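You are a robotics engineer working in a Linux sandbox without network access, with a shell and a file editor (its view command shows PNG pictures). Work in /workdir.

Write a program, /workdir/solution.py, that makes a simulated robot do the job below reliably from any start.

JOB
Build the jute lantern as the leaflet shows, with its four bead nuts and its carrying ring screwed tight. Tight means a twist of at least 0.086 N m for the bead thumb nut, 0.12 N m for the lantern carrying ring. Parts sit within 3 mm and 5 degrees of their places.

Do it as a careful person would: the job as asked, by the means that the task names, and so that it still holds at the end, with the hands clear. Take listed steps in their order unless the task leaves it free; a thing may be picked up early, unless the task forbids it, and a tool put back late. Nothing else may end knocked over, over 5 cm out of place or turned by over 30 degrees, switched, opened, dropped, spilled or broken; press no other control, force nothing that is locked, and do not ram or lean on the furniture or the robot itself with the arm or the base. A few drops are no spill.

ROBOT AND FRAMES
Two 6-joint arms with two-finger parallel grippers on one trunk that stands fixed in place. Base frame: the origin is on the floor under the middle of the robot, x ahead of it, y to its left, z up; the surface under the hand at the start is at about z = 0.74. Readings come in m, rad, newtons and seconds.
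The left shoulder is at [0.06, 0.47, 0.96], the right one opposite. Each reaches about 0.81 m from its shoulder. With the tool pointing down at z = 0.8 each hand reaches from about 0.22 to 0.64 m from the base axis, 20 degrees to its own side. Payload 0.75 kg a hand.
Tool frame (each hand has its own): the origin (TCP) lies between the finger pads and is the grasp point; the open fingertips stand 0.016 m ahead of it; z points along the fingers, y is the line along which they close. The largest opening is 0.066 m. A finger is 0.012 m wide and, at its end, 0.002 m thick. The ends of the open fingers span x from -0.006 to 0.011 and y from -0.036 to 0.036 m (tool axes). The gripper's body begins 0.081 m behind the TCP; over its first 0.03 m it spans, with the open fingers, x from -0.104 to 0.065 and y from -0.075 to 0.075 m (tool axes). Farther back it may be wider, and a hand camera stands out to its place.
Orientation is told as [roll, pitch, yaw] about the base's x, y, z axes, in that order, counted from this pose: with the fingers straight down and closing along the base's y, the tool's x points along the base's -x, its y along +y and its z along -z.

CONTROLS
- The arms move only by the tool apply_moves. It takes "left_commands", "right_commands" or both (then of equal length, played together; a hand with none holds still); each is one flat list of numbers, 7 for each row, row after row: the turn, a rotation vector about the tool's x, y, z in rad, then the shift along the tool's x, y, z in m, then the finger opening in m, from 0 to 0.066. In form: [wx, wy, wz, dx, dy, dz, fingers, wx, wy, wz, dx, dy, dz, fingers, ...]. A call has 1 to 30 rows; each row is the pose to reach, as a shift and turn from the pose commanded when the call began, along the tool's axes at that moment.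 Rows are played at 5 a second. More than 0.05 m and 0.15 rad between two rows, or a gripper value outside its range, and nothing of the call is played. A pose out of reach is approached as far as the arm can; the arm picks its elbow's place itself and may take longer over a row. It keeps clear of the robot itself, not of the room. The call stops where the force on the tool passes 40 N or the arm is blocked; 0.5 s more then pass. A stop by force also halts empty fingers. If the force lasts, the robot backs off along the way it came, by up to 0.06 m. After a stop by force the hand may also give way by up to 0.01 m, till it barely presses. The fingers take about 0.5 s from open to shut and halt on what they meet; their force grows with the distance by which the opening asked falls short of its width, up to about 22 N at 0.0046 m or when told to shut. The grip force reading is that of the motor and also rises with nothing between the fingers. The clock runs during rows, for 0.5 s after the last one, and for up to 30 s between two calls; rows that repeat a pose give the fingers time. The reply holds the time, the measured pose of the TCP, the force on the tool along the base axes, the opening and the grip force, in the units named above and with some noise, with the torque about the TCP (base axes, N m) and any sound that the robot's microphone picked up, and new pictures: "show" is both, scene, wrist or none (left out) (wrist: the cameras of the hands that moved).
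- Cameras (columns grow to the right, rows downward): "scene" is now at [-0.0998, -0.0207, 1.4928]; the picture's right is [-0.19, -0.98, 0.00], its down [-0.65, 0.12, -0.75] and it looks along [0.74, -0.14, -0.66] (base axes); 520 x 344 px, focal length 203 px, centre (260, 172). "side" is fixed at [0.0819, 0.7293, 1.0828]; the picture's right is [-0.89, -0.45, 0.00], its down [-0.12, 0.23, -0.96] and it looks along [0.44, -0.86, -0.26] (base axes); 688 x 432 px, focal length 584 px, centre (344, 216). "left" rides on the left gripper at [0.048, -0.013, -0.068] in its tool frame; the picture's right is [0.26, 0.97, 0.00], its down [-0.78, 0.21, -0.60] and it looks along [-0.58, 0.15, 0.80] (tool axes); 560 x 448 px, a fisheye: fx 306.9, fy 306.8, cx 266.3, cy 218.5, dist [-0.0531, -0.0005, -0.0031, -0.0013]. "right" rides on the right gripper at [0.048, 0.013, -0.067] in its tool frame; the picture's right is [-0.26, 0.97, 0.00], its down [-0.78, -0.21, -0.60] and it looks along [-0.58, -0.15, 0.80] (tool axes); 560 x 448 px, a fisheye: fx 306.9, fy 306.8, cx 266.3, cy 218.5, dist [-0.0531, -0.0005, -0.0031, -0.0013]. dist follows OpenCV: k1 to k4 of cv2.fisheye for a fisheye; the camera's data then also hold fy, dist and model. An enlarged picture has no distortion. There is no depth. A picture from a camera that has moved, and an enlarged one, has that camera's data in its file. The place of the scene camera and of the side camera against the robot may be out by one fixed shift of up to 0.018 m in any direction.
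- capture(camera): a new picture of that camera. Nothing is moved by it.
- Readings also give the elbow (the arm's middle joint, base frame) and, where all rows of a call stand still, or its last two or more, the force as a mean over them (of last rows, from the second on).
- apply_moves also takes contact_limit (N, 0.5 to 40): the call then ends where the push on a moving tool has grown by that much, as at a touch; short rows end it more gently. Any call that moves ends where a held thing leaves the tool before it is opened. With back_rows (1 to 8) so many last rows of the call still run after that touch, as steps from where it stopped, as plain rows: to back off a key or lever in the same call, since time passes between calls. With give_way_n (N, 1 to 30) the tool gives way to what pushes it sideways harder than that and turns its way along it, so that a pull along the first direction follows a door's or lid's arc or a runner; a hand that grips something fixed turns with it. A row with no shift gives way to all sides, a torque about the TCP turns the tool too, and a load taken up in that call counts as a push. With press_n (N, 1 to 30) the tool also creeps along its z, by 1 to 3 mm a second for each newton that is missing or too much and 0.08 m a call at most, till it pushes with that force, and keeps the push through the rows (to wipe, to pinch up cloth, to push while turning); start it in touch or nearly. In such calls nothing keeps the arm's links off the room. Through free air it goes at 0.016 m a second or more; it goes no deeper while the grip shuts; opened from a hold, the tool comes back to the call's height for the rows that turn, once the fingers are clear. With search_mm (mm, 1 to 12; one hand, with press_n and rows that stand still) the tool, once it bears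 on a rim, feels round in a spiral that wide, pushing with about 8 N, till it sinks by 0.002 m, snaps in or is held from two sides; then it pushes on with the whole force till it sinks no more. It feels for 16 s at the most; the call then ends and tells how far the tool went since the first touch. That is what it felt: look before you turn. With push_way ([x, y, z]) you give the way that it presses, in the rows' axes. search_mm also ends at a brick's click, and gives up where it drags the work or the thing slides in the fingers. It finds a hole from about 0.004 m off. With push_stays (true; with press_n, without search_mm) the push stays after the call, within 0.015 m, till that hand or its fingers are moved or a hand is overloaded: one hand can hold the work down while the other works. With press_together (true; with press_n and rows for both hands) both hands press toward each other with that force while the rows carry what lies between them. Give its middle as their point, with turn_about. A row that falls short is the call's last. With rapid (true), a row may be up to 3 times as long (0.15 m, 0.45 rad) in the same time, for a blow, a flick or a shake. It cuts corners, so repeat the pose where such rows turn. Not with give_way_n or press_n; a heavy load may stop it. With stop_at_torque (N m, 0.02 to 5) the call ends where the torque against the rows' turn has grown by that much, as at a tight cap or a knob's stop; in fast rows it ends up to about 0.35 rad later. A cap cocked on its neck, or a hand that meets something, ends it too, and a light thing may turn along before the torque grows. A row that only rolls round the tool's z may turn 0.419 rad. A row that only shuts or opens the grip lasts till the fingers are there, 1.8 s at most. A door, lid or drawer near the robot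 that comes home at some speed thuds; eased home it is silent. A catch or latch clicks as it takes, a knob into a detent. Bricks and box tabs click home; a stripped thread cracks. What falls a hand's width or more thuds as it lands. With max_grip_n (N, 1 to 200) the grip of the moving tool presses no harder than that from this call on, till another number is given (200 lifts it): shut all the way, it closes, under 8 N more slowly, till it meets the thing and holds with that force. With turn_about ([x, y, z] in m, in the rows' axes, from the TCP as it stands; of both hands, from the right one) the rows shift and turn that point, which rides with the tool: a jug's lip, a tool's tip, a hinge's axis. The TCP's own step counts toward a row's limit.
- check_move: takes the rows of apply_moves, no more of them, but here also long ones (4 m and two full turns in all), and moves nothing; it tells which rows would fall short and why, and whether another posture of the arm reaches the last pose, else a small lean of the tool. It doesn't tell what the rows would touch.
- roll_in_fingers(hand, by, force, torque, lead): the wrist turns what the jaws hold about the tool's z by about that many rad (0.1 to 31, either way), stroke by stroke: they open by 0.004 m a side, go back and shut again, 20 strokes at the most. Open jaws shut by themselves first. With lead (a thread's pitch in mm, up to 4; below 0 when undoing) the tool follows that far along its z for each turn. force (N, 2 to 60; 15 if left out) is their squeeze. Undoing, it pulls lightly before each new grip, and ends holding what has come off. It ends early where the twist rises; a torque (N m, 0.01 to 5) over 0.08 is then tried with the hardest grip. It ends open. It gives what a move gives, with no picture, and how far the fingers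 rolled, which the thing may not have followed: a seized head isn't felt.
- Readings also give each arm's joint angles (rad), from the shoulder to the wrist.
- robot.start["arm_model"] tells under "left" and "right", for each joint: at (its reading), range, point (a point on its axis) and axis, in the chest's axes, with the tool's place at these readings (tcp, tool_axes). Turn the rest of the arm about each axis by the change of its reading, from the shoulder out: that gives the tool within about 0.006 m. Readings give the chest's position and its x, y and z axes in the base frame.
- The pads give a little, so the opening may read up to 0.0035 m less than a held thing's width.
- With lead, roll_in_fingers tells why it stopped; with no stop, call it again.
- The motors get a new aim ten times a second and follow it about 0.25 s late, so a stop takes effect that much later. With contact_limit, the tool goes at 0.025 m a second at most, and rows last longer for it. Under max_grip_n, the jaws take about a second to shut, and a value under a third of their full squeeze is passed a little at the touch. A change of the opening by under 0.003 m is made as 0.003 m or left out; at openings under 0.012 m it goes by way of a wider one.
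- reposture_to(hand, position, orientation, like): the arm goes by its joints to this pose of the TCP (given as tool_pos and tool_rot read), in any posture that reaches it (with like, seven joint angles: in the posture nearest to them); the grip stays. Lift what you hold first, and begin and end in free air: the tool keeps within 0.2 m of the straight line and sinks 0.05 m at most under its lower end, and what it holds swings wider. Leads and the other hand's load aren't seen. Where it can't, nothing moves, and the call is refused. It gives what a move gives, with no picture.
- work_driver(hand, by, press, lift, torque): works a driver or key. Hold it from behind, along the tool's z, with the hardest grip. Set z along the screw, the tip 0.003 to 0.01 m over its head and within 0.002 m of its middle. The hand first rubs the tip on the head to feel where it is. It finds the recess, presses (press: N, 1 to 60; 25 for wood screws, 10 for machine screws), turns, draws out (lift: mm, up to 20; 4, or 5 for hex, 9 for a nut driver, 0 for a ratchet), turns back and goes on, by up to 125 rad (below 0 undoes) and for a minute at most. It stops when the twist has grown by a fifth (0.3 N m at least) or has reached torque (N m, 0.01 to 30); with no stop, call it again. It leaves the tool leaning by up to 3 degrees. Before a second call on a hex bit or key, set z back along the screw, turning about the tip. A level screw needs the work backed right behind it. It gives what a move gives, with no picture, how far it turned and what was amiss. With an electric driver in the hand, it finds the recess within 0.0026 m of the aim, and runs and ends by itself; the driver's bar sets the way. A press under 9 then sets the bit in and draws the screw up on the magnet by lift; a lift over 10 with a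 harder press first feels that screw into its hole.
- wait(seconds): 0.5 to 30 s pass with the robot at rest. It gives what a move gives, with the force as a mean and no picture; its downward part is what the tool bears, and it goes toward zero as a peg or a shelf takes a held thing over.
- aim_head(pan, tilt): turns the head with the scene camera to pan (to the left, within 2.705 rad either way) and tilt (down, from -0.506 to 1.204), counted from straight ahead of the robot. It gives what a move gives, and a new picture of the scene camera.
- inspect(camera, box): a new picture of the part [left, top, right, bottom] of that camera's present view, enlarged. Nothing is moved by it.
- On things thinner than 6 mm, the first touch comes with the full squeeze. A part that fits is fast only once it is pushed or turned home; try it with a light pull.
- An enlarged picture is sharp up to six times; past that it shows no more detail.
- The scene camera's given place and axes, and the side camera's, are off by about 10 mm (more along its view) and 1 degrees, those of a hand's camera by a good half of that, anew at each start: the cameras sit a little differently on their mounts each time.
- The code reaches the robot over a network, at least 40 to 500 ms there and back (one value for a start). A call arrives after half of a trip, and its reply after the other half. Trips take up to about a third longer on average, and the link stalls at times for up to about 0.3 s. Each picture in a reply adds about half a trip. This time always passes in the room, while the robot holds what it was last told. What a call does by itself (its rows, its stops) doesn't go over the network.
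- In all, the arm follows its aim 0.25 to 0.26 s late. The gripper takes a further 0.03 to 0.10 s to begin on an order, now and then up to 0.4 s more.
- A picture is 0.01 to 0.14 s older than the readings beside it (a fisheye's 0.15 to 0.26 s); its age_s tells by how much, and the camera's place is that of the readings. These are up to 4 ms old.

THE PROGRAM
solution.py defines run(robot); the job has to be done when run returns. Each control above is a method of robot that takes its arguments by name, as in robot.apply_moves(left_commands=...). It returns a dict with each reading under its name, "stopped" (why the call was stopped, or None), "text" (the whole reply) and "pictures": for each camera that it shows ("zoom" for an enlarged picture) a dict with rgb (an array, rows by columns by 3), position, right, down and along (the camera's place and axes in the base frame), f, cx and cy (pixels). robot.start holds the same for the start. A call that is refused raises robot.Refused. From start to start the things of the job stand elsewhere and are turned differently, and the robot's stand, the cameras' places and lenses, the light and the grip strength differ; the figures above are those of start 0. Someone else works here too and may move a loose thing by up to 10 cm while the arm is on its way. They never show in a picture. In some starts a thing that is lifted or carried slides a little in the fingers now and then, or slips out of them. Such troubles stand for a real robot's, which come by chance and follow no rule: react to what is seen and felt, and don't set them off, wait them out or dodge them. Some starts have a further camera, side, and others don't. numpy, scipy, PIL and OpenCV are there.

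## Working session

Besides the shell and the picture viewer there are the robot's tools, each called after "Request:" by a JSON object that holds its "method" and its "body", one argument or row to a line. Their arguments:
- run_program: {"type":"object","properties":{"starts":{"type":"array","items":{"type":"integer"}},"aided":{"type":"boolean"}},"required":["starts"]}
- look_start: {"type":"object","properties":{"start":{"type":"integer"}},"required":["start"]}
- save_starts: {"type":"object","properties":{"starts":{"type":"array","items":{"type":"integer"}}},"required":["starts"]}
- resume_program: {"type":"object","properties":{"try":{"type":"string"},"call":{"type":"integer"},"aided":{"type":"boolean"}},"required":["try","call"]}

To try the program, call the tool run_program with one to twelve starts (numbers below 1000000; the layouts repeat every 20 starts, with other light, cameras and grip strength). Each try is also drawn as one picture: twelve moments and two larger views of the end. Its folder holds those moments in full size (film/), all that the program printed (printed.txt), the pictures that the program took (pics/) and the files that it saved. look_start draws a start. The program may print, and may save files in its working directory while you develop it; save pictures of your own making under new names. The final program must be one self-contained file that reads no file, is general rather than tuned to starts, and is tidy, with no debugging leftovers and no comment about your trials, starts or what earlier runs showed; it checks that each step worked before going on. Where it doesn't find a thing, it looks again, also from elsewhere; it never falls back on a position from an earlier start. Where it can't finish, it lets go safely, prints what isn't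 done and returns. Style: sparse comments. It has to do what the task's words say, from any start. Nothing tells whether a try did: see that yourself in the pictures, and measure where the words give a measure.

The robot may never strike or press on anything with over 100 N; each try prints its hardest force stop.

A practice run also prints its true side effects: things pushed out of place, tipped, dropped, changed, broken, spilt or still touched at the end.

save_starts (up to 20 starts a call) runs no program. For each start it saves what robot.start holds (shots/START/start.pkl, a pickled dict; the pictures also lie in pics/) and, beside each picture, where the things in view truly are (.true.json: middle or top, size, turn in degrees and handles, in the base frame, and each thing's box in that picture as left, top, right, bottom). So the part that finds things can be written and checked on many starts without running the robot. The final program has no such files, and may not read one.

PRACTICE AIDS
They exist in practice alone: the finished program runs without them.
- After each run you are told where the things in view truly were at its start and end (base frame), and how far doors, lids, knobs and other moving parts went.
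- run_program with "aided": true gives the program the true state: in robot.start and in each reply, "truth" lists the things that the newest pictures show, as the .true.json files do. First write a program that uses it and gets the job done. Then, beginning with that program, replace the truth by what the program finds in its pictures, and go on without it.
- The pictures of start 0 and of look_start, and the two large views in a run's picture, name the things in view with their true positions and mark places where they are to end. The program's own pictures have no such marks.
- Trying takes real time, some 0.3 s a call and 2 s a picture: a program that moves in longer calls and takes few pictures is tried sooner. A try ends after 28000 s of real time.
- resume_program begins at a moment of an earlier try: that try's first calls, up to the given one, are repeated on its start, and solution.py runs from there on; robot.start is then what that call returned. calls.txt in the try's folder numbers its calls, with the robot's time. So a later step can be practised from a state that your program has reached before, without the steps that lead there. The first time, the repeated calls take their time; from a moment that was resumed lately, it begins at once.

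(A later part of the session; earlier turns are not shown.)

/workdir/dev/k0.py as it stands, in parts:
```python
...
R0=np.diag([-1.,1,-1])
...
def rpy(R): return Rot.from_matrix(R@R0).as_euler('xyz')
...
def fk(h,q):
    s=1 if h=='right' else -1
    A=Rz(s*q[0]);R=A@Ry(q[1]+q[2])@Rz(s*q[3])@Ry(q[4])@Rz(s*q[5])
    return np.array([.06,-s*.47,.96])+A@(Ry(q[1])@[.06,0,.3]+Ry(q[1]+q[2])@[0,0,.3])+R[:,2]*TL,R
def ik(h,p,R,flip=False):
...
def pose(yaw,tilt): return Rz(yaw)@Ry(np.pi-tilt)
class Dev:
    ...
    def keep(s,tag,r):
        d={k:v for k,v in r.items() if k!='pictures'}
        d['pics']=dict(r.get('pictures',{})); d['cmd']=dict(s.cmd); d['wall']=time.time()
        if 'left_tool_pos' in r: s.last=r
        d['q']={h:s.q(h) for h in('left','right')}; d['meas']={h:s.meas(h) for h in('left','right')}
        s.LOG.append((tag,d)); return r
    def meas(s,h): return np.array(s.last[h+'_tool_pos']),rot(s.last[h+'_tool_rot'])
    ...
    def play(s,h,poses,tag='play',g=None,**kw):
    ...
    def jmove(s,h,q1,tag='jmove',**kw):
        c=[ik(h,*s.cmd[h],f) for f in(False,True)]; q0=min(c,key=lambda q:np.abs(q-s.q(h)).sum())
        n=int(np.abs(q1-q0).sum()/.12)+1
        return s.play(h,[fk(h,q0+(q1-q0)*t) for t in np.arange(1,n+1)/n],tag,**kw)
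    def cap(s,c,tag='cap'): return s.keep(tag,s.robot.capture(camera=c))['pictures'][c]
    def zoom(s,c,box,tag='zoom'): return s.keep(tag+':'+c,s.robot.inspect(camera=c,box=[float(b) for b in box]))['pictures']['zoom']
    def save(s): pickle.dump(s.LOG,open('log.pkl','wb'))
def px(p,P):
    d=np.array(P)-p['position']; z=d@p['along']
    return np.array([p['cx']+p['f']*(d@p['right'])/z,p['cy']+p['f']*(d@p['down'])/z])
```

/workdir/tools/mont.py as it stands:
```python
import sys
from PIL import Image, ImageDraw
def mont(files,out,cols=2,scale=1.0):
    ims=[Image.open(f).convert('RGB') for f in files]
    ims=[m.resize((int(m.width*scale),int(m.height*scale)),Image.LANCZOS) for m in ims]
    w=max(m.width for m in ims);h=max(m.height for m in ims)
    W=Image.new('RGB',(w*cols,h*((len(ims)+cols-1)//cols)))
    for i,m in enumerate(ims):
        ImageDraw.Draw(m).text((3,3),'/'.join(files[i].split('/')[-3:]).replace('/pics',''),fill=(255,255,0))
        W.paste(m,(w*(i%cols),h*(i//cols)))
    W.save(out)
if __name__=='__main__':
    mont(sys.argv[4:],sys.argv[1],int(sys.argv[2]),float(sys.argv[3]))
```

```bash
cd /workdir; cat >> dev/k0.py <<'EOF'
PL=[(0.54,0.145),(0.59,0.145),(0.59,0.145),(0.54,-0.005),(0.49,0.095),(0.54,0.045),(0.54,0.095),(0.54,-0.005),(0.59,0.095),(0.54,0.045),(0.49,-0.005),(0.49,-0.005),(0.54,0.145),(0.54,0.045),(0.54,0.095),(0.54,0.145),(0.59,0.045),(0.49,0.195),(0.49,0.045),(0.54,0.045)]
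def startno(): return int(os.getcwd().split('start')[-1].split('_')[0])
def trueB(n): return np.array([PL[n%20][0]-.03,PL[n%20][1]-.19,0])
def fish(p,P):
    d=np.array(P)-p['position']; v=np.array([d@p['right'],d@p['down']]); r=np.linalg.norm(v); t=np.arctan2(r,d@p['along']); k=p['dist']
    return np.array([p['cx'],p['cy']])+v/r*t*(1+k[0]*t**2+k[1]*t**4+k[2]*t**6+k[3]*t**8)*[p['f'],p['fy']]
def sync(D,h,p,R):
    r=D.robot.reposture_to(hand=h,position=[float(x) for x in p],orientation=[float(x) for x in rpy(R)],like=[float(x) for x in np.insert(ik(h,p,R),2,0)])
    D.cmd[h]=(np.array(p,float),R); D.keep('sync',r)
EOF
cat > solution.py <<'EOF'
import sys; sys.path.insert(0,'/workdir/dev')
from k0 import *
def run(robot):
    D=Dev(robot); h='right'; n=startno(); B=trueB(n)
    sync(D,'left',[0.28,0.45,1.05],R0); sync(D,'right',[0.28,-0.4,1.05],R0)
    if n==0:
        p,R=[0.5,-0.15,1.0],pose(0.5,0.6); q0=ik(h,p,R); D.jmove(h,q0-.05); D.jmove(h,q0)
        for i in range(1,21): D.jmove(h,q0+i*.001,tag=('fine',q0+i*.001))
        A=np.array([4,20,9,5,6,6])*1e-3
        rng=np.random.default_rng(0)
        for mode in range(3):
            for k in range(8):
                q=q0+rng.uniform(-.01,.01,6)
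                seq=[[1.5,1.5,-1.3,-1.3,1.1,1.1,-1,-1,.8,.8,0],[2,-1.8,1.6,-1.4,1.3,-1.2,1.1,-1,.9,-.8,0],[3,-2.7,2.4,-2.1,1.9,-1.7,1.5,-1.3,1.1,-1,0]][mode]
                D.play(h,[fk(h,q+a*A) for a in seq],tag=('dith',mode,q))
    elif n==10:
        pic=D.keep('head',robot.aim_head(pan=0.,tilt=0.785))['pictures']['scene']
        a,r_,d=pic['along'],pic['right'],pic['down']
        c=pic['position']+a*0.55
        def shot(R,g,c):
            p=c+R[:,2]*.06
            try: sync(D,h,p,R)
            except robot.Refused as e: print('refused',e); return
            D.play(h,[(p,R)]*3,g=g); u=px(pic,c)
            D.zoom('scene',[u[0]-60,u[1]-42,u[0]+60,u[1]+42],tag='hand')
            u=px(pic,D.meas(h)[0]-R[:,2]*.035); D.zoom('scene',[u[0]-42,u[1]-26,u[0]+42,u[1]+26],tag='hand')
        z=-r_
        shot(np.c_[-a,np.cross(z,-a),z],.066,c); shot(np.c_[-a,np.cross(z,-a),z],.0,c); shot(np.c_[d,np.cross(z,d),z],.02,c); shot(np.c_[a,np.cross(z,a),z],.02,c)
        sync(D,h,[0.3,-0.3,1.05],R0)
        for g in(.066,.04,.02,.005):
            D.play(h,[D.cmd[h]]*3,g=g); D.cap(h,'fing'); D.zoom(h,[140,60,400,300],'fing')
    else:
        pic=D.keep('head',robot.aim_head(pan=float(np.arctan2(B[1],B[0]+.1)),tilt=0.86))['pictures']['scene']
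        for dx,dy in[(0,0),(.03,.19),(.03,.335),(.03,-.19),(.03,-.335),(-.14,.17),(-.14,-.17),(-.14,.34),(-.14,-.34)]:
            u=px(pic,B+[dx,dy,.79]); w=pic['f']/203*43; D.zoom('scene',[u[0]-w,u[1]-w*.66,u[0]+w,u[1]+w*.66])
        for h,s in(('right',1),('left',-1)):
            for (tx,ty),yaw,tilt,dist,z in[((0,0),.7,0,.0,.99),((0,0),0,.3,.09,.96),((0,0),1.4,.3,.09,.96),((0,0),.7,.7,.14,.93),((0,0),1.5,.8,.14,.95),((0,0),0,.7,.14,.94),((0,0),.7,-.2,.02,1.05),
                ((.03,-.335),0,.4,.1,.93),((.03,-.335),1.3,.2,.08,.95),((.03,-.335),-1.3,.2,.08,.95),((.03,-.19),.5,0,.04,.93),((.03,-.19),.3,.7,.12,.92),((-.135,-.17),.5,0,.06,.92),((-.135,-.17),2.,0,.06,.92)]:
                yaw*=s; T=B+[tx,ty*s,.79]; R=pose(yaw,tilt); p=T-dist*np.array([np.cos(yaw),np.sin(yaw),0]); p[2]=z
                for k in range(30):
                    w=p-.2*R[:,2]-[.06,-s*.47,.96]
                    if np.linalg.norm(w)<.585: break
                    p[:2]-=.01*w[:2]/np.linalg.norm(w[:2])
                q=ik(h,p,R)
                if np.abs(q[[3,5]]).max()>2.9 or q[4]>2.1: print('skip',h,tx,ty,yaw); continue
                D.jmove(h,q); pic=D.cap(h); u=fish(pic,T); w=75
                u=np.clip(u,[130,90],[430,358])
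                D.zoom(h,[u[0]-w,u[1]-w,u[0]+w,u[1]+w])
            D.jmove(h,ik(h,[0.28,-s*0.45,1.05],R0))
    print('robot',D.last['time_s'],len(D.LOG))
    D.save()
EOF
```

```text
(no output)
```

Request:
{"method": "run_program", "body": {
  "starts": [0,10,17,4]
}}

```text
start 0: the program crashed; ended at 52 s after 33 calls; force stops 0; side effects: none; picture: runs/005_start0/film.png
truly, at the start (base frame, m): brass candle socket middle [0.438, 0.308, 0.758], turned 70.0 degrees; battery candle middle [0.337, -0.33, 0.777], turned -174.0 degrees; grooved lantern post middle [0.375, 0.155, 0.802], turned 90.0 degrees; grooved lantern post middle [0.375, 0.09, 0.802], turned -180.0 degrees; grooved lantern post middle [0.375, -0.18, 0.802], turned 90.0 degrees; grooved lantern post middle [0.375, -0.245, 0.802], turned -180.0 degrees; rosette panel middle [0.485, 0.29, 0.8], turned -90.0 degrees; rosette panel middle [0.585, -0.38, 0.8], turned -90.0 degrees; lattice panel middle [0.485, -0.38, 0.8], turned -90.0 degrees; lattice panel middle [0.585, 0.29, 0.8], turned -90.0 degrees; lantern top plate middle [0.54, 0.145, 0.761], turned -90.0 degrees; lantern roof middle [0.54, -0.235, 0.787], turned -90.0 degrees; bead thumb nut middle [0.337, -0.248, 0.756], turned 143.0 degrees; bead thumb nut middle [0.323, 0.111, 0.756], turned 65.0 degrees; bead thumb nut middle [0.307, -0.171, 0.752], turned 49.0 degrees; bead thumb nut middle [0.339, -0.104, 0.756], turned 103.0 degrees
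truly, at the end (base frame, m): brass candle socket middle [0.438, 0.308, 0.758], turned 70.0 degrees; battery candle middle [0.337, -0.33, 0.777], turned -174.0 degrees; grooved lantern post middle [0.375, 0.155, 0.802], turned 90.0 degrees; grooved lantern post middle [0.375, 0.09, 0.802], turned -180.0 degrees; grooved lantern post middle [0.375, -0.18, 0.802], turned 90.0 degrees; grooved lantern post middle [0.375, -0.245, 0.802], turned -180.0 degrees; rosette panel middle [0.485, 0.29, 0.8], turned -90.0 degrees; rosette panel middle [0.585, -0.38, 0.8], turned -90.0 degrees; lattice panel middle [0.485, -0.38, 0.8], turned -90.0 degrees; lattice panel middle [0.585, 0.29, 0.8], turned -90.0 degrees; lantern top plate middle [0.54, 0.145, 0.761], turned -90.0 degrees; lantern roof middle [0.54, -0.235, 0.787], turned -90.0 degrees; bead thumb nut middle [0.337, -0.248, 0.756], turned 143.0 degrees; bead thumb nut middle [0.323, 0.111, 0.756], turned 65.0 degrees; bead thumb nut middle [0.307, -0.171, 0.752], turned 49.0 degrees; bead thumb nut middle [0.339, -0.104, 0.756], turned 103.0 degrees
Traceback (most recent call last):
  File "solution.py", line 15, in run
    D.play(h,[fk(h,q+a*A) for a in seq],tag=('dith',mode,q))
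    ~~~~~~^^^^^^^^^^^^^^^^^^^^^^^^^^^^^^^^^^^^^^^^^^^^^^^^^^
  File "/workdir/dev/k0.py", line 41, in play
    r=s.robot.apply_moves(**{h+'_commands':[float(x) for x in rows]},**kw)
Refused: row 2 steps farther than a row can; nothing moved

start 10: the program ran to its end; ended at 43 s after 32 calls; force stops 0; side effects: none; picture: runs/005_start10/film.png
truly, at the start (base frame, m): brass candle socket middle [0.304, 0.162, 0.758], turned 35.0 degrees; battery candle middle [0.495, -0.505, 0.777], turned 107.0 degrees; grooved lantern post middle [0.325, 0.005, 0.802], turned 90.0 degrees; grooved lantern post middle [0.325, -0.06, 0.802], turned 180.0 degrees; grooved lantern post middle [0.325, -0.33, 0.802], turned 90.0 degrees; grooved lantern post middle [0.325, -0.395, 0.802], turned 180.0 degrees; rosette panel middle [0.435, 0.14, 0.8], turned -90.0 degrees; rosette panel middle [0.535, -0.53, 0.8], turned -90.0 degrees; lattice panel middle [0.435, -0.53, 0.8], turned -90.0 degrees; lattice panel middle [0.535, 0.14, 0.8], turned -90.0 degrees; lantern top plate middle [0.49, -0.005, 0.761], turned -90.0 degrees; lantern roof middle [0.49, -0.385, 0.787], turned -90.0 degrees; bead thumb nut middle [0.282, -0.054, 0.756], turned 174.0 degrees; bead thumb nut middle [0.376, -0.35, 0.756], turned 25.0 degrees; bead thumb nut middle [0.383, -0.424, 0.756], turned 162.0 degrees; bead thumb nut middle [0.343, -0.447, 0.756], turned 36.0 degrees
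truly, at the end (base frame, m): brass candle socket middle [0.304, 0.162, 0.758], turned 35.0 degrees; battery candle middle [0.495, -0.505, 0.777], turned 107.0 degrees; grooved lantern post middle [0.325, 0.005, 0.802], turned 90.0 degrees; grooved lantern post middle [0.325, -0.06, 0.802], turned 180.0 degrees; grooved lantern post middle [0.325, -0.33, 0.802], turned 90.0 degrees; grooved lantern post middle [0.325, -0.395, 0.802], turned 180.0 degrees; rosette panel middle [0.435, 0.14, 0.8], turned -90.0 degrees; rosette panel middle [0.535, -0.53, 0.8], turned -90.0 degrees; lattice panel middle [0.435, -0.53, 0.8], turned -90.0 degrees; lattice panel middle [0.535, 0.14, 0.8], turned -90.0 degrees; lantern top plate middle [0.49, -0.005, 0.761], turned -90.0 degrees; lantern roof middle [0.49, -0.385, 0.787], turned -90.0 degrees; bead thumb nut middle [0.282, -0.054, 0.756], turned 174.0 degrees; bead thumb nut middle [0.376, -0.35, 0.756], turned 25.0 degrees; bead thumb nut middle [0.383, -0.424, 0.756], turned 162.0 degrees; bead thumb nut middle [0.343, -0.447, 0.756], turned 36.0 degrees
robot 41.7 32

start 17: the program ran to its end; ended at 243 s after 114 calls; force stops 0; side effects: none; picture: runs/005_start17/film.png
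truly, at the start (base frame, m): brass candle socket middle [0.312, 0.372, 0.758], turned 97.0 degrees; battery candle middle [0.356, -0.28, 0.777], turned 178.0 degrees; grooved lantern post middle [0.325, 0.205, 0.802], turned 90.0 degrees; grooved lantern post middle [0.325, 0.14, 0.802], turned -180.0 degrees; grooved lantern post middle [0.325, -0.13, 0.802], turned 90.0 degrees; grooved lantern post middle [0.325, -0.195, 0.802], turned -180.0 degrees; rosette panel middle [0.435, 0.34, 0.8], turned -90.0 degrees; rosette panel middle [0.535, -0.33, 0.8], turned -90.0 degrees; lattice panel middle [0.435, -0.33, 0.8], turned -90.0 degrees; lattice panel middle [0.535, 0.34, 0.8], turned -90.0 degrees; lantern top plate middle [0.49, 0.195, 0.761], turned -90.0 degrees; lantern roof middle [0.49, -0.185, 0.787], turned -90.0 degrees; bead thumb nut middle [0.381, 0.198, 0.756], turned 106.0 degrees; bead thumb nut middle [0.274, -0.068, 0.756], turned -133.0 degrees; bead thumb nut middle [0.279, -0.194, 0.756], turned -140.0 degrees; bead thumb nut middle [0.294, -0.235, 0.756], turned 1.0 degrees
truly, at the end (base frame, m): brass candle socket middle [0.312, 0.372, 0.758], turned 97.0 degrees; battery candle middle [0.356, -0.28, 0.777], turned 178.0 degrees; grooved lantern post middle [0.325, 0.205, 0.802], turned 90.0 degrees; grooved lantern post middle [0.325, 0.14, 0.802], turned -180.0 degrees; grooved lantern post middle [0.325, -0.13, 0.802], turned 90.0 degrees; grooved lantern post middle [0.325, -0.195, 0.802], turned -180.0 degrees; rosette panel middle [0.435, 0.34, 0.8], turned -90.0 degrees; rosette panel middle [0.535, -0.33, 0.8], turned -90.0 degrees; lattice panel middle [0.435, -0.33, 0.8], turned -90.0 degrees; lattice panel middle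 [0.535, 0.34, 0.8], turned -90.0 degrees; lantern top plate middle [0.49, 0.195, 0.761], turned -90.0 degrees; lantern roof middle [0.49, -0.185, 0.787], turned -90.0 degrees; bead thumb nut middle [0.381, 0.198, 0.756], turned 106.0 degrees; bead thumb nut middle [0.274, -0.068, 0.756], turned -133.0 degrees; bead thumb nut middle [0.279, -0.194, 0.756], turned -140.0 degrees; bead thumb nut middle [0.294, -0.235, 0.756], turned 1.0 degrees
robot 242.7 114

start 4: the program ran to its end; ended at 229 s after 114 calls; force stops 0; side effects: none; picture: runs/005_start4/film.png
truly, at the start (base frame, m): brass candle socket middle [0.318, 0.289, 0.758], turned -17.0 degrees; battery candle middle [0.399, -0.422, 0.777], turned 86.0 degrees; grooved lantern post middle [0.325, 0.105, 0.802], turned 90.0 degrees; grooved lantern post middle [0.325, 0.04, 0.802], turned 180.0 degrees; grooved lantern post middle [0.325, -0.23, 0.802], turned 90.0 degrees; grooved lantern post middle [0.325, -0.295, 0.802], turned 180.0 degrees; rosette panel middle [0.435, 0.24, 0.8], turned -90.0 degrees; rosette panel middle [0.535, -0.43, 0.8], turned -90.0 degrees; lattice panel middle [0.435, -0.43, 0.8], turned -90.0 degrees; lattice panel middle [0.535, 0.24, 0.8], turned -90.0 degrees; lantern top plate middle [0.49, 0.095, 0.761], turned -90.0 degrees; lantern roof middle [0.486, -0.259, 0.787], turned -170.0 degrees; bead thumb nut middle [0.289, -0.081, 0.756], turned 90.0 degrees; bead thumb nut middle [0.282, -0.168, 0.756], turned 173.0 degrees; bead thumb nut middle [0.375, -0.319, 0.756], turned 107.0 degrees; bead thumb nut middle [0.266, -0.282, 0.756], turned -115.0 degrees
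truly, at the end (base frame, m): brass candle socket middle [0.318, 0.289, 0.758], turned -17.0 degrees; battery candle middle [0.399, -0.422, 0.777], turned 86.0 degrees; grooved lantern post middle [0.325, 0.105, 0.802], turned 90.0 degrees; grooved lantern post middle [0.325, 0.04, 0.802], turned 180.0 degrees; grooved lantern post middle [0.325, -0.23, 0.802], turned 90.0 degrees; grooved lantern post middle [0.325, -0.295, 0.802], turned 180.0 degrees; rosette panel middle [0.435, 0.24, 0.8], turned -90.0 degrees; rosette panel middle [0.535, -0.43, 0.8], turned -90.0 degrees; lattice panel middle [0.435, -0.43, 0.8], turned -90.0 degrees; lattice panel middle [0.535, 0.24, 0.8], turned -90.0 degrees; lantern top plate middle [0.49, 0.095, 0.761], turned -90.0 degrees; lantern roof middle [0.486, -0.259, 0.787], turned -170.0 degrees; bead thumb nut middle [0.289, -0.081, 0.756], turned 90.0 degrees; bead thumb nut middle [0.282, -0.168, 0.756], turned 173.0 degrees; bead thumb nut middle [0.375, -0.319, 0.756], turned 107.0 degrees; bead thumb nut middle [0.266, -0.282, 0.756], turned -115.0 degrees
robot 228.8 114
```

```bash
cd /workdir; ls runs; cat > /tmp/a.py <<'EOF'
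import pickle,glob,numpy as np
np.set_printoptions(precision=1,suppress=True,linewidth=200)
L=pickle.load(open('runs/005_start0/log.pkl','rb'))
for t,d in L:
    if t[0] in('fine','dith'): print(t[:-1],(d['q']['right']-t[-1])*1000,(d['meas']['right'][0]-d['cmd']['right'][0])*1000,d['time_s'])
EOF
python3 /tmp/a.py;  P=runs/005_start10/pics; python3 tools/mont.py /tmp/a.png 2 1.5 $(ls $P/*zoom.png | head -8)
```

```text
002_start0
003_start0
004_start0
004_start1
004_start2
005_start0
005_start10
005_start17
005_start4Traceback (most recent call last):
  File "/tmp/a.py", line 3, in <module>
    L=pickle.load(open('runs/005_start0/log.pkl','rb'))
                  ~~~~^^^^^^^^^^^^^^^^^^^^^^^^^^^^^^^^
FileNotFoundError: [Errno 2] No such file or directory: 'runs/005_start0/log.pkl'
```

View /tmp/a.png

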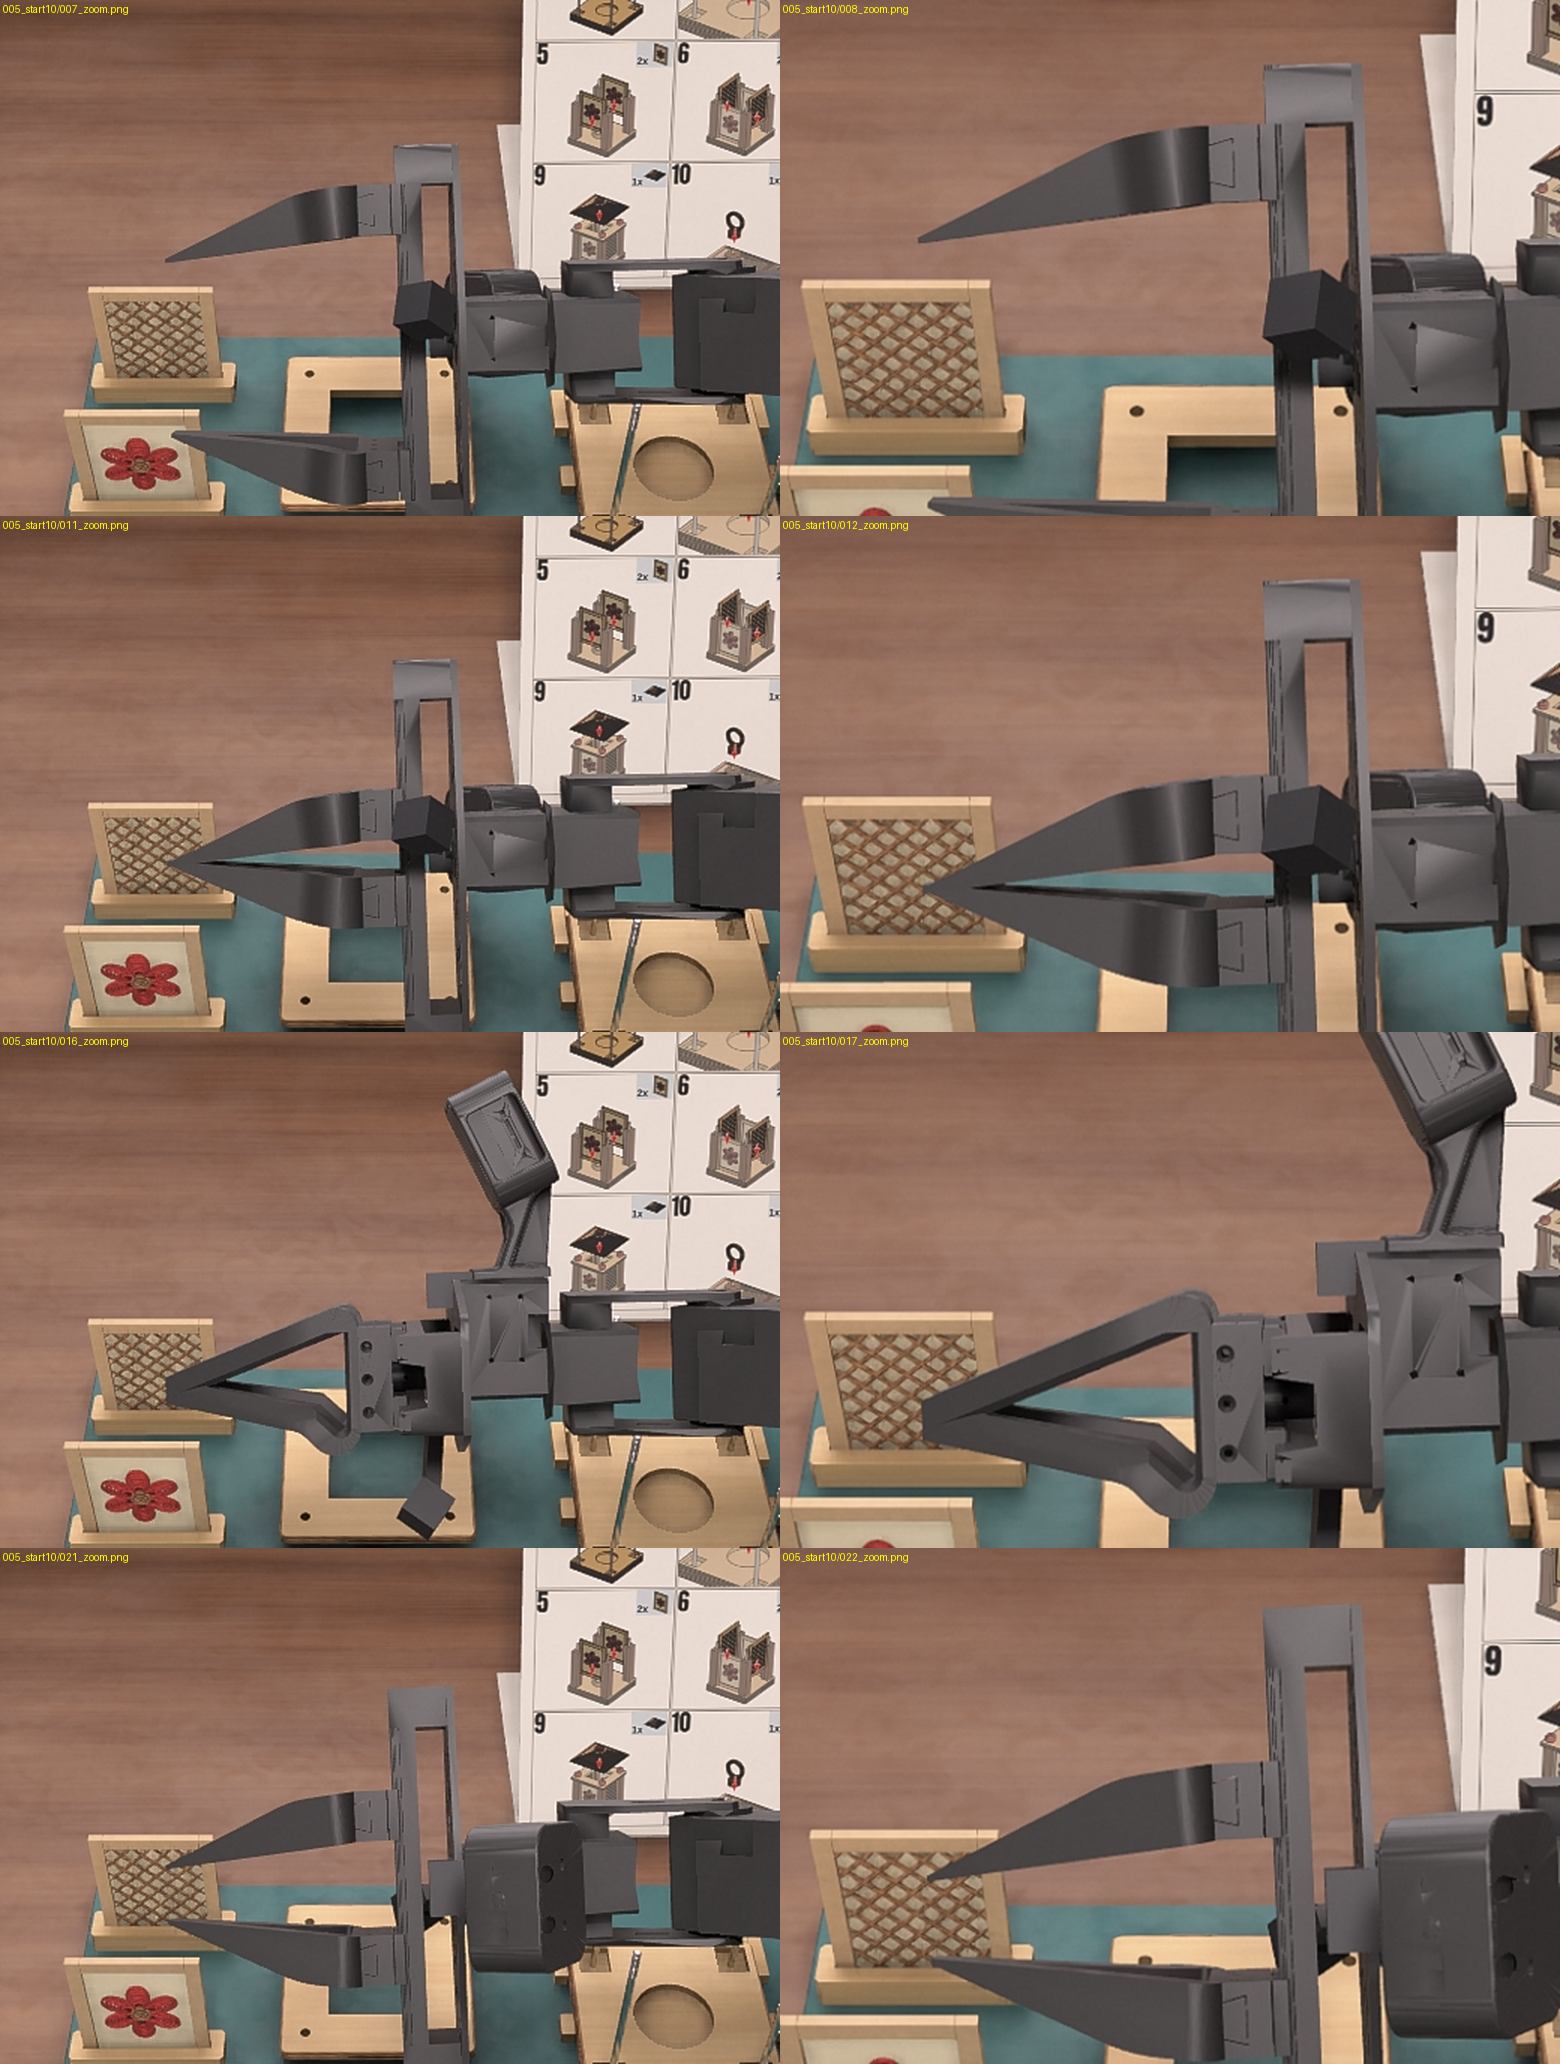

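```bash
cd /workdir
P=runs/005_start17/pics; python3 tools/mont.py /tmp/a.png 4 0.85 $(ls $P/*.png | grep -v /000_ | sed -n '11,22p')
```

```text
(no output)
```

View /tmp/a.png

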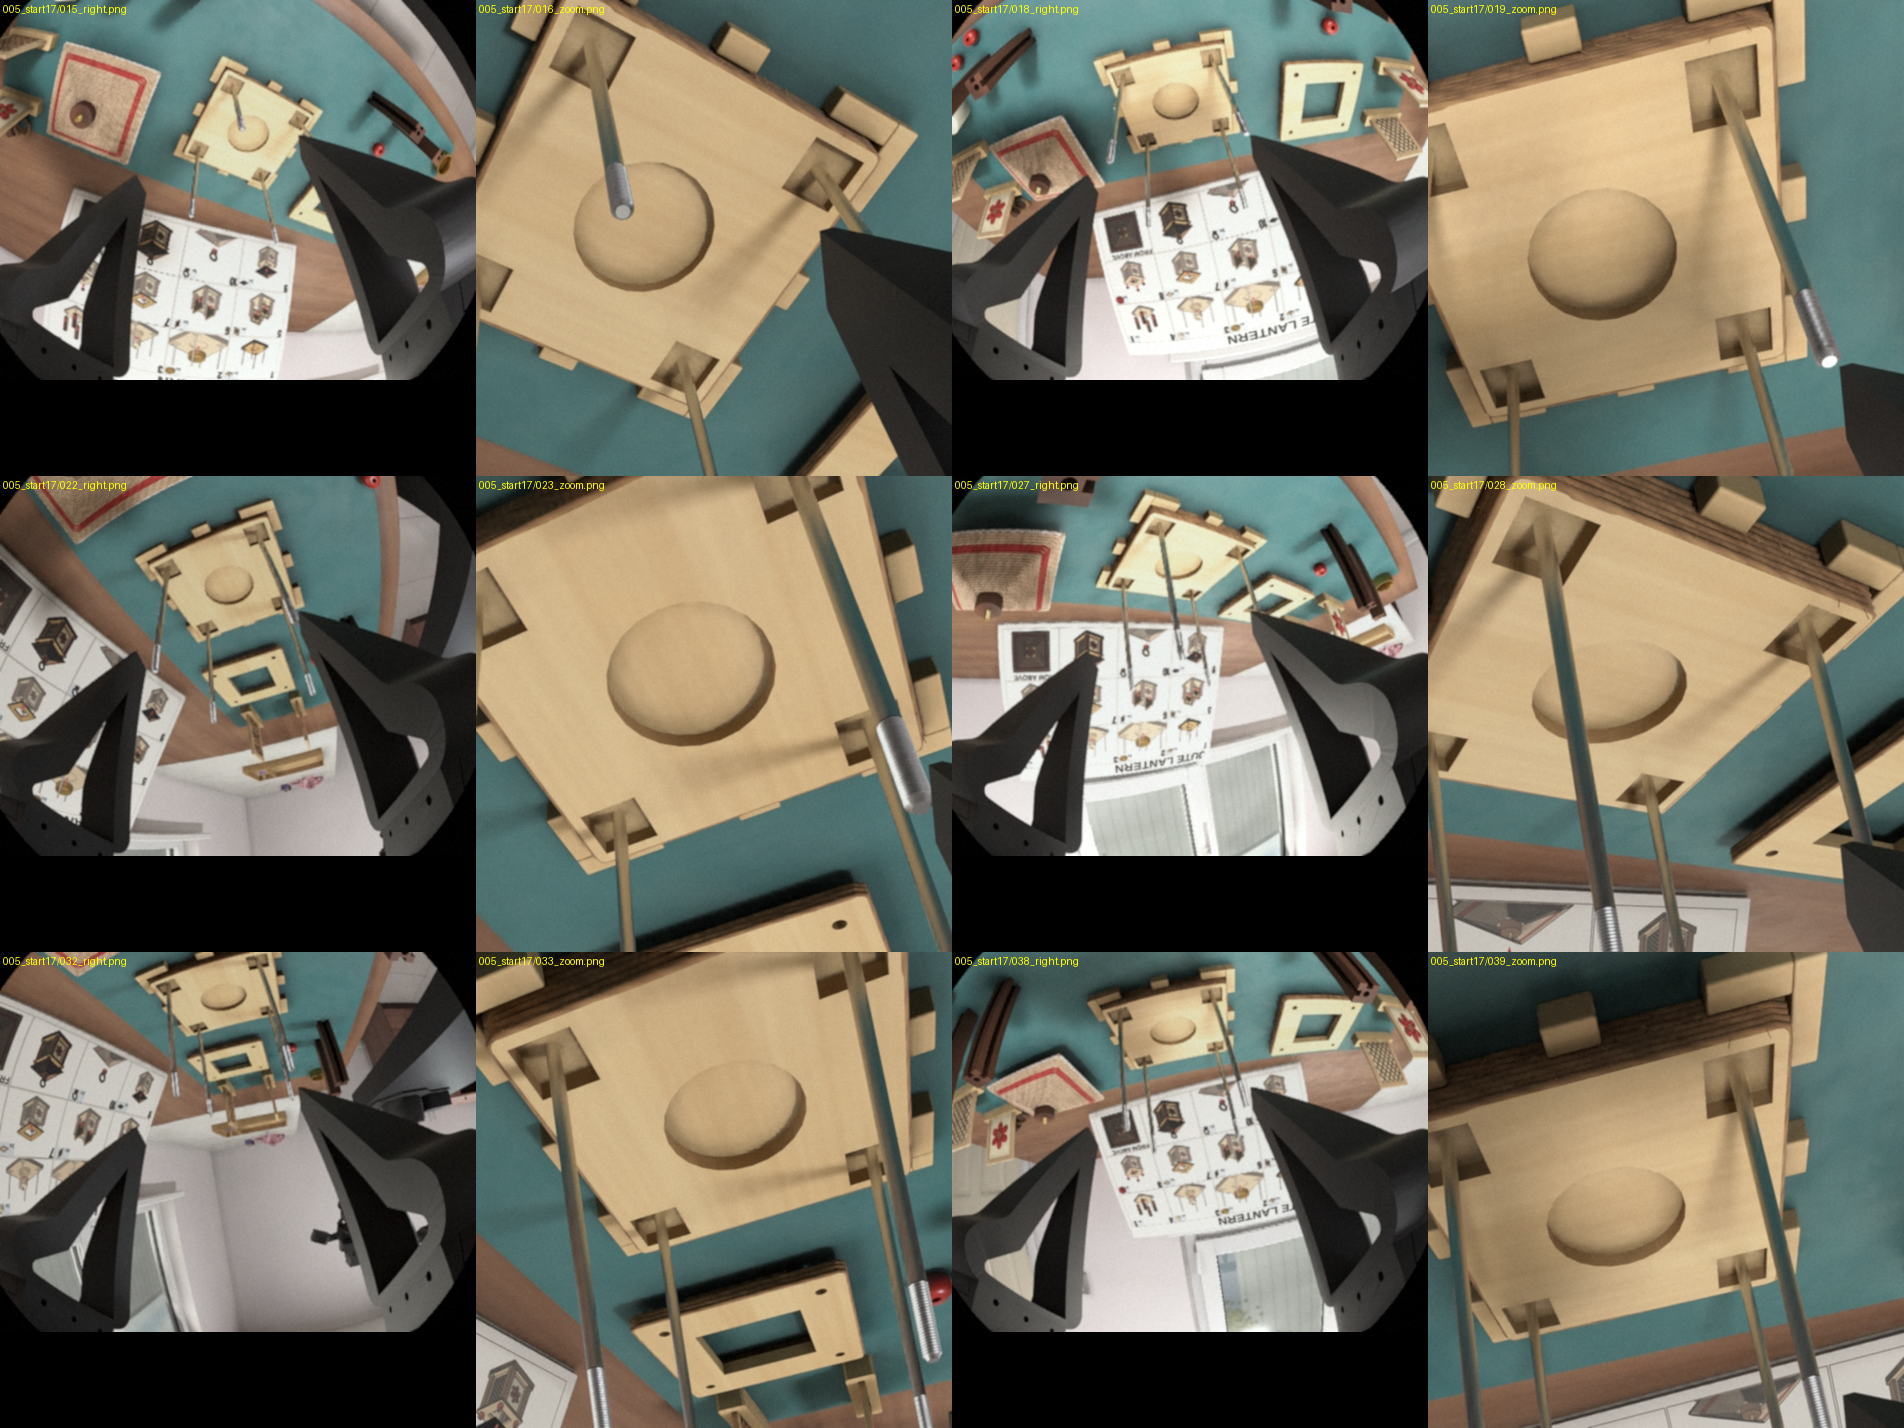

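```bash
cd /workdir; cat > /tmp/bp.py <<'EOF'
import json,numpy as np
np.set_printoptions(precision=1,suppress=True)
def bp(n,u,v,z,off):
    c=json.load(open(f'runs/002_start0/pics/{n}_zoom.json'))
    u=(u-off[0])/1.7;v=(v-off[1])/1.7
    d=np.array(c['along'])+np.array(c['right'])*(u-c['cx'])/c['f']+np.array(c['down'])*(v-c['cy'])/c['f']
    p=np.array(c['position']);return (p+d*(z-p[2])/d[2]-[.508,-.023,.749])*1000
def show(name,n,off,z,pts): print(name,[bp(n,*p,z,off)[:2] for p in pts])
o=(884,0)
show('base',"005",o,.767,[(1153,204),(1423,203),(1147,410),(1433,408)])
show('basefoot',"005",o,.749,[(1150,436),(1430,434)])
show('pocket',"005",o,.767,[(1161,367),(1208,367),(1161,398),(1208,398),(1372,366),(1419,397)])
show('recess',"005",o,.767,[(1231,303),(1345,302),(1288,261),(1288,345)])
for z in (.885,.895): show('tips',"005",o,z,[(1184,192),(1418,193),(1185,35),(1403,36)])
show('cradle',"005",o,.758,[(1125,384),(1125,442),(1143,442),(1200,442),(1200,428),(1381,441),(1458,441),(1273,441),(1309,441),(1128,303),(1128,327),(1146,327),(1132,200),(1131,250),(1266,200),(1297,200)])
show('cradle0',"005",o,.749,[(1125,457),(1200,457)])
o=(0,584)
show('plate',"006",o,.765,[(418,737),(673,738),(379,936),(661,936),(471,782),(606,782),(455,884),(597,884),(445,759),(639,760),(416,909),(624,909)])
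show('stand',"006",o,.767,[(75,927),(300,927),(80,908),(307,906),(130,763),(338,763),(343,744)])
show('stand0',"006",o,.749,[(82,963),(300,965)])
show('panel',"006",o,.849,[(45,791),(240,791),(106,627),(285,627)])
show('mat',"006",o,.749,[(440,713),(0,1130),(70,960)])
show('post',"006",o,.855,[(408,979),(464,979),(402,1020),(460,1020)])
o=(884,584)
show('mat',"007",o,.749,[(1300,715),(1575,955),(1660,1160)])
show('stand',"007",o,.767,[(1345,908),(1355,930),(1577,930),(1297,748),(1303,768),(1510,768)])
show('roof',"007",o,.766,[(968,712),(1238,712),(1003,925),(1298,923)])
show('knob',"007",o,.816,[(1103,758),(1173,758),(1138,733),(1138,783)])
EOF
python3 /tmp/bp.py;  P=runs/005_start4/pics; python3 tools/mont.py /tmp/a.png 4 0.85 $(ls $P/*.png | grep -v /000_ | sed -n '25,36p')
```

```text
base [array([60. , 61.4]), array([ 60.7, -65.9]), array([-61.5,  60.7]), array([-60.4, -62.6])]
basefoot [array([-61.9,  59.9]), array([-60.8, -62.5])]
pocket [array([-37.9,  55.2]), array([-37.9,  34.6]), array([-55. ,  54.8]), array([-55. ,  34.4]), array([-37.3, -37.4]), array([-54.4, -56.9])]
recess [array([-1.1, 24.6]), array([ -0.5, -26.9]), array([24.2, -1.6]), array([-25.5,  -0.7])]
tips [array([-43.9,  43. ]), array([-44.4, -49.6]), array([48.4, 44.2]), array([ 47.8, -48.9])]
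tips [array([-53.4,  42.7]), array([-53.9, -48.4]), array([37.4, 43.8]), array([ 36.8, -47.7])]
cradle [array([-40.3,  71.3]), array([-71.9,  70.1]), array([-71.9,  62.3]), array([-71.9,  37.8]), array([-64.4,  37.9]), array([-71.3, -40.1]), array([-71.3, -73.3]), array([-71.3,   6.4]), array([-71.3,  -9.1]), array([ 6.5, 71.6]), array([-7.7, 71.1]), array([-7.7, 63. ]), array([71., 72.]), array([39. , 71.4]), array([71.1,  7.9]), array([71.1, -6.9])]
cradle0 [array([-73.2,  70.4]), array([-73.2,  37.9])]
plate [array([ 95.6, 253.5]), array([ 95., 130.]), array([-28. , 251.1]), array([-27.9, 126.2]), array([ 65.7, 223.6]), array([ 65.7, 159.6]), array([  2.3, 221.9]), array([  2.3, 157.6]), array([ 80.8, 238.2]), array([ 80.2, 145.2]), array([-12.4, 237.2]), array([-12.4, 144. ])]
stand [array([-24.5, 386.1]), array([-24.5, 286.3]), array([-13.6, 386.8]), array([-12.4, 285.6]), array([ 76.2, 387.5]), array([ 76.2, 288.3]), array([ 88.9, 288.2])]
stand0 [array([-30.5, 386.4]), array([-31.6, 288.6])]
panel [array([-18.6, 377.1]), array([-18.6, 295.8]), array([ 82.5, 378.4]), array([ 82.5, 297.7])]
mat [array([128.2, 250.3]), array([-119. ,  396.5]), array([-28.8, 392.2])]
post [array([-121.9,  207.9]), array([-121.9,  186.6]), array([-141.2,  207. ]), array([-141.2,  185.3])]
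mat [array([ 127. , -297.1]), array([ -25.6, -387.9]), array([-133.3, -390. ])]
stand [array([ -13.3, -283.2]), array([ -25.9, -284.7]), array([ -25.9, -383. ]), array([  86.5, -283. ]), array([  73.2, -283. ]), array([  73.3, -381.5])]
roof [array([ 112. , -127.7]), array([ 112. , -259.8]), array([ -22.3, -129.4]), array([ -21.1, -260.7])]
knob [array([  32.6, -174.3]), array([  32.6, -205.5]), array([  48.2, -192.4]), array([  17.3, -187.5])]
```

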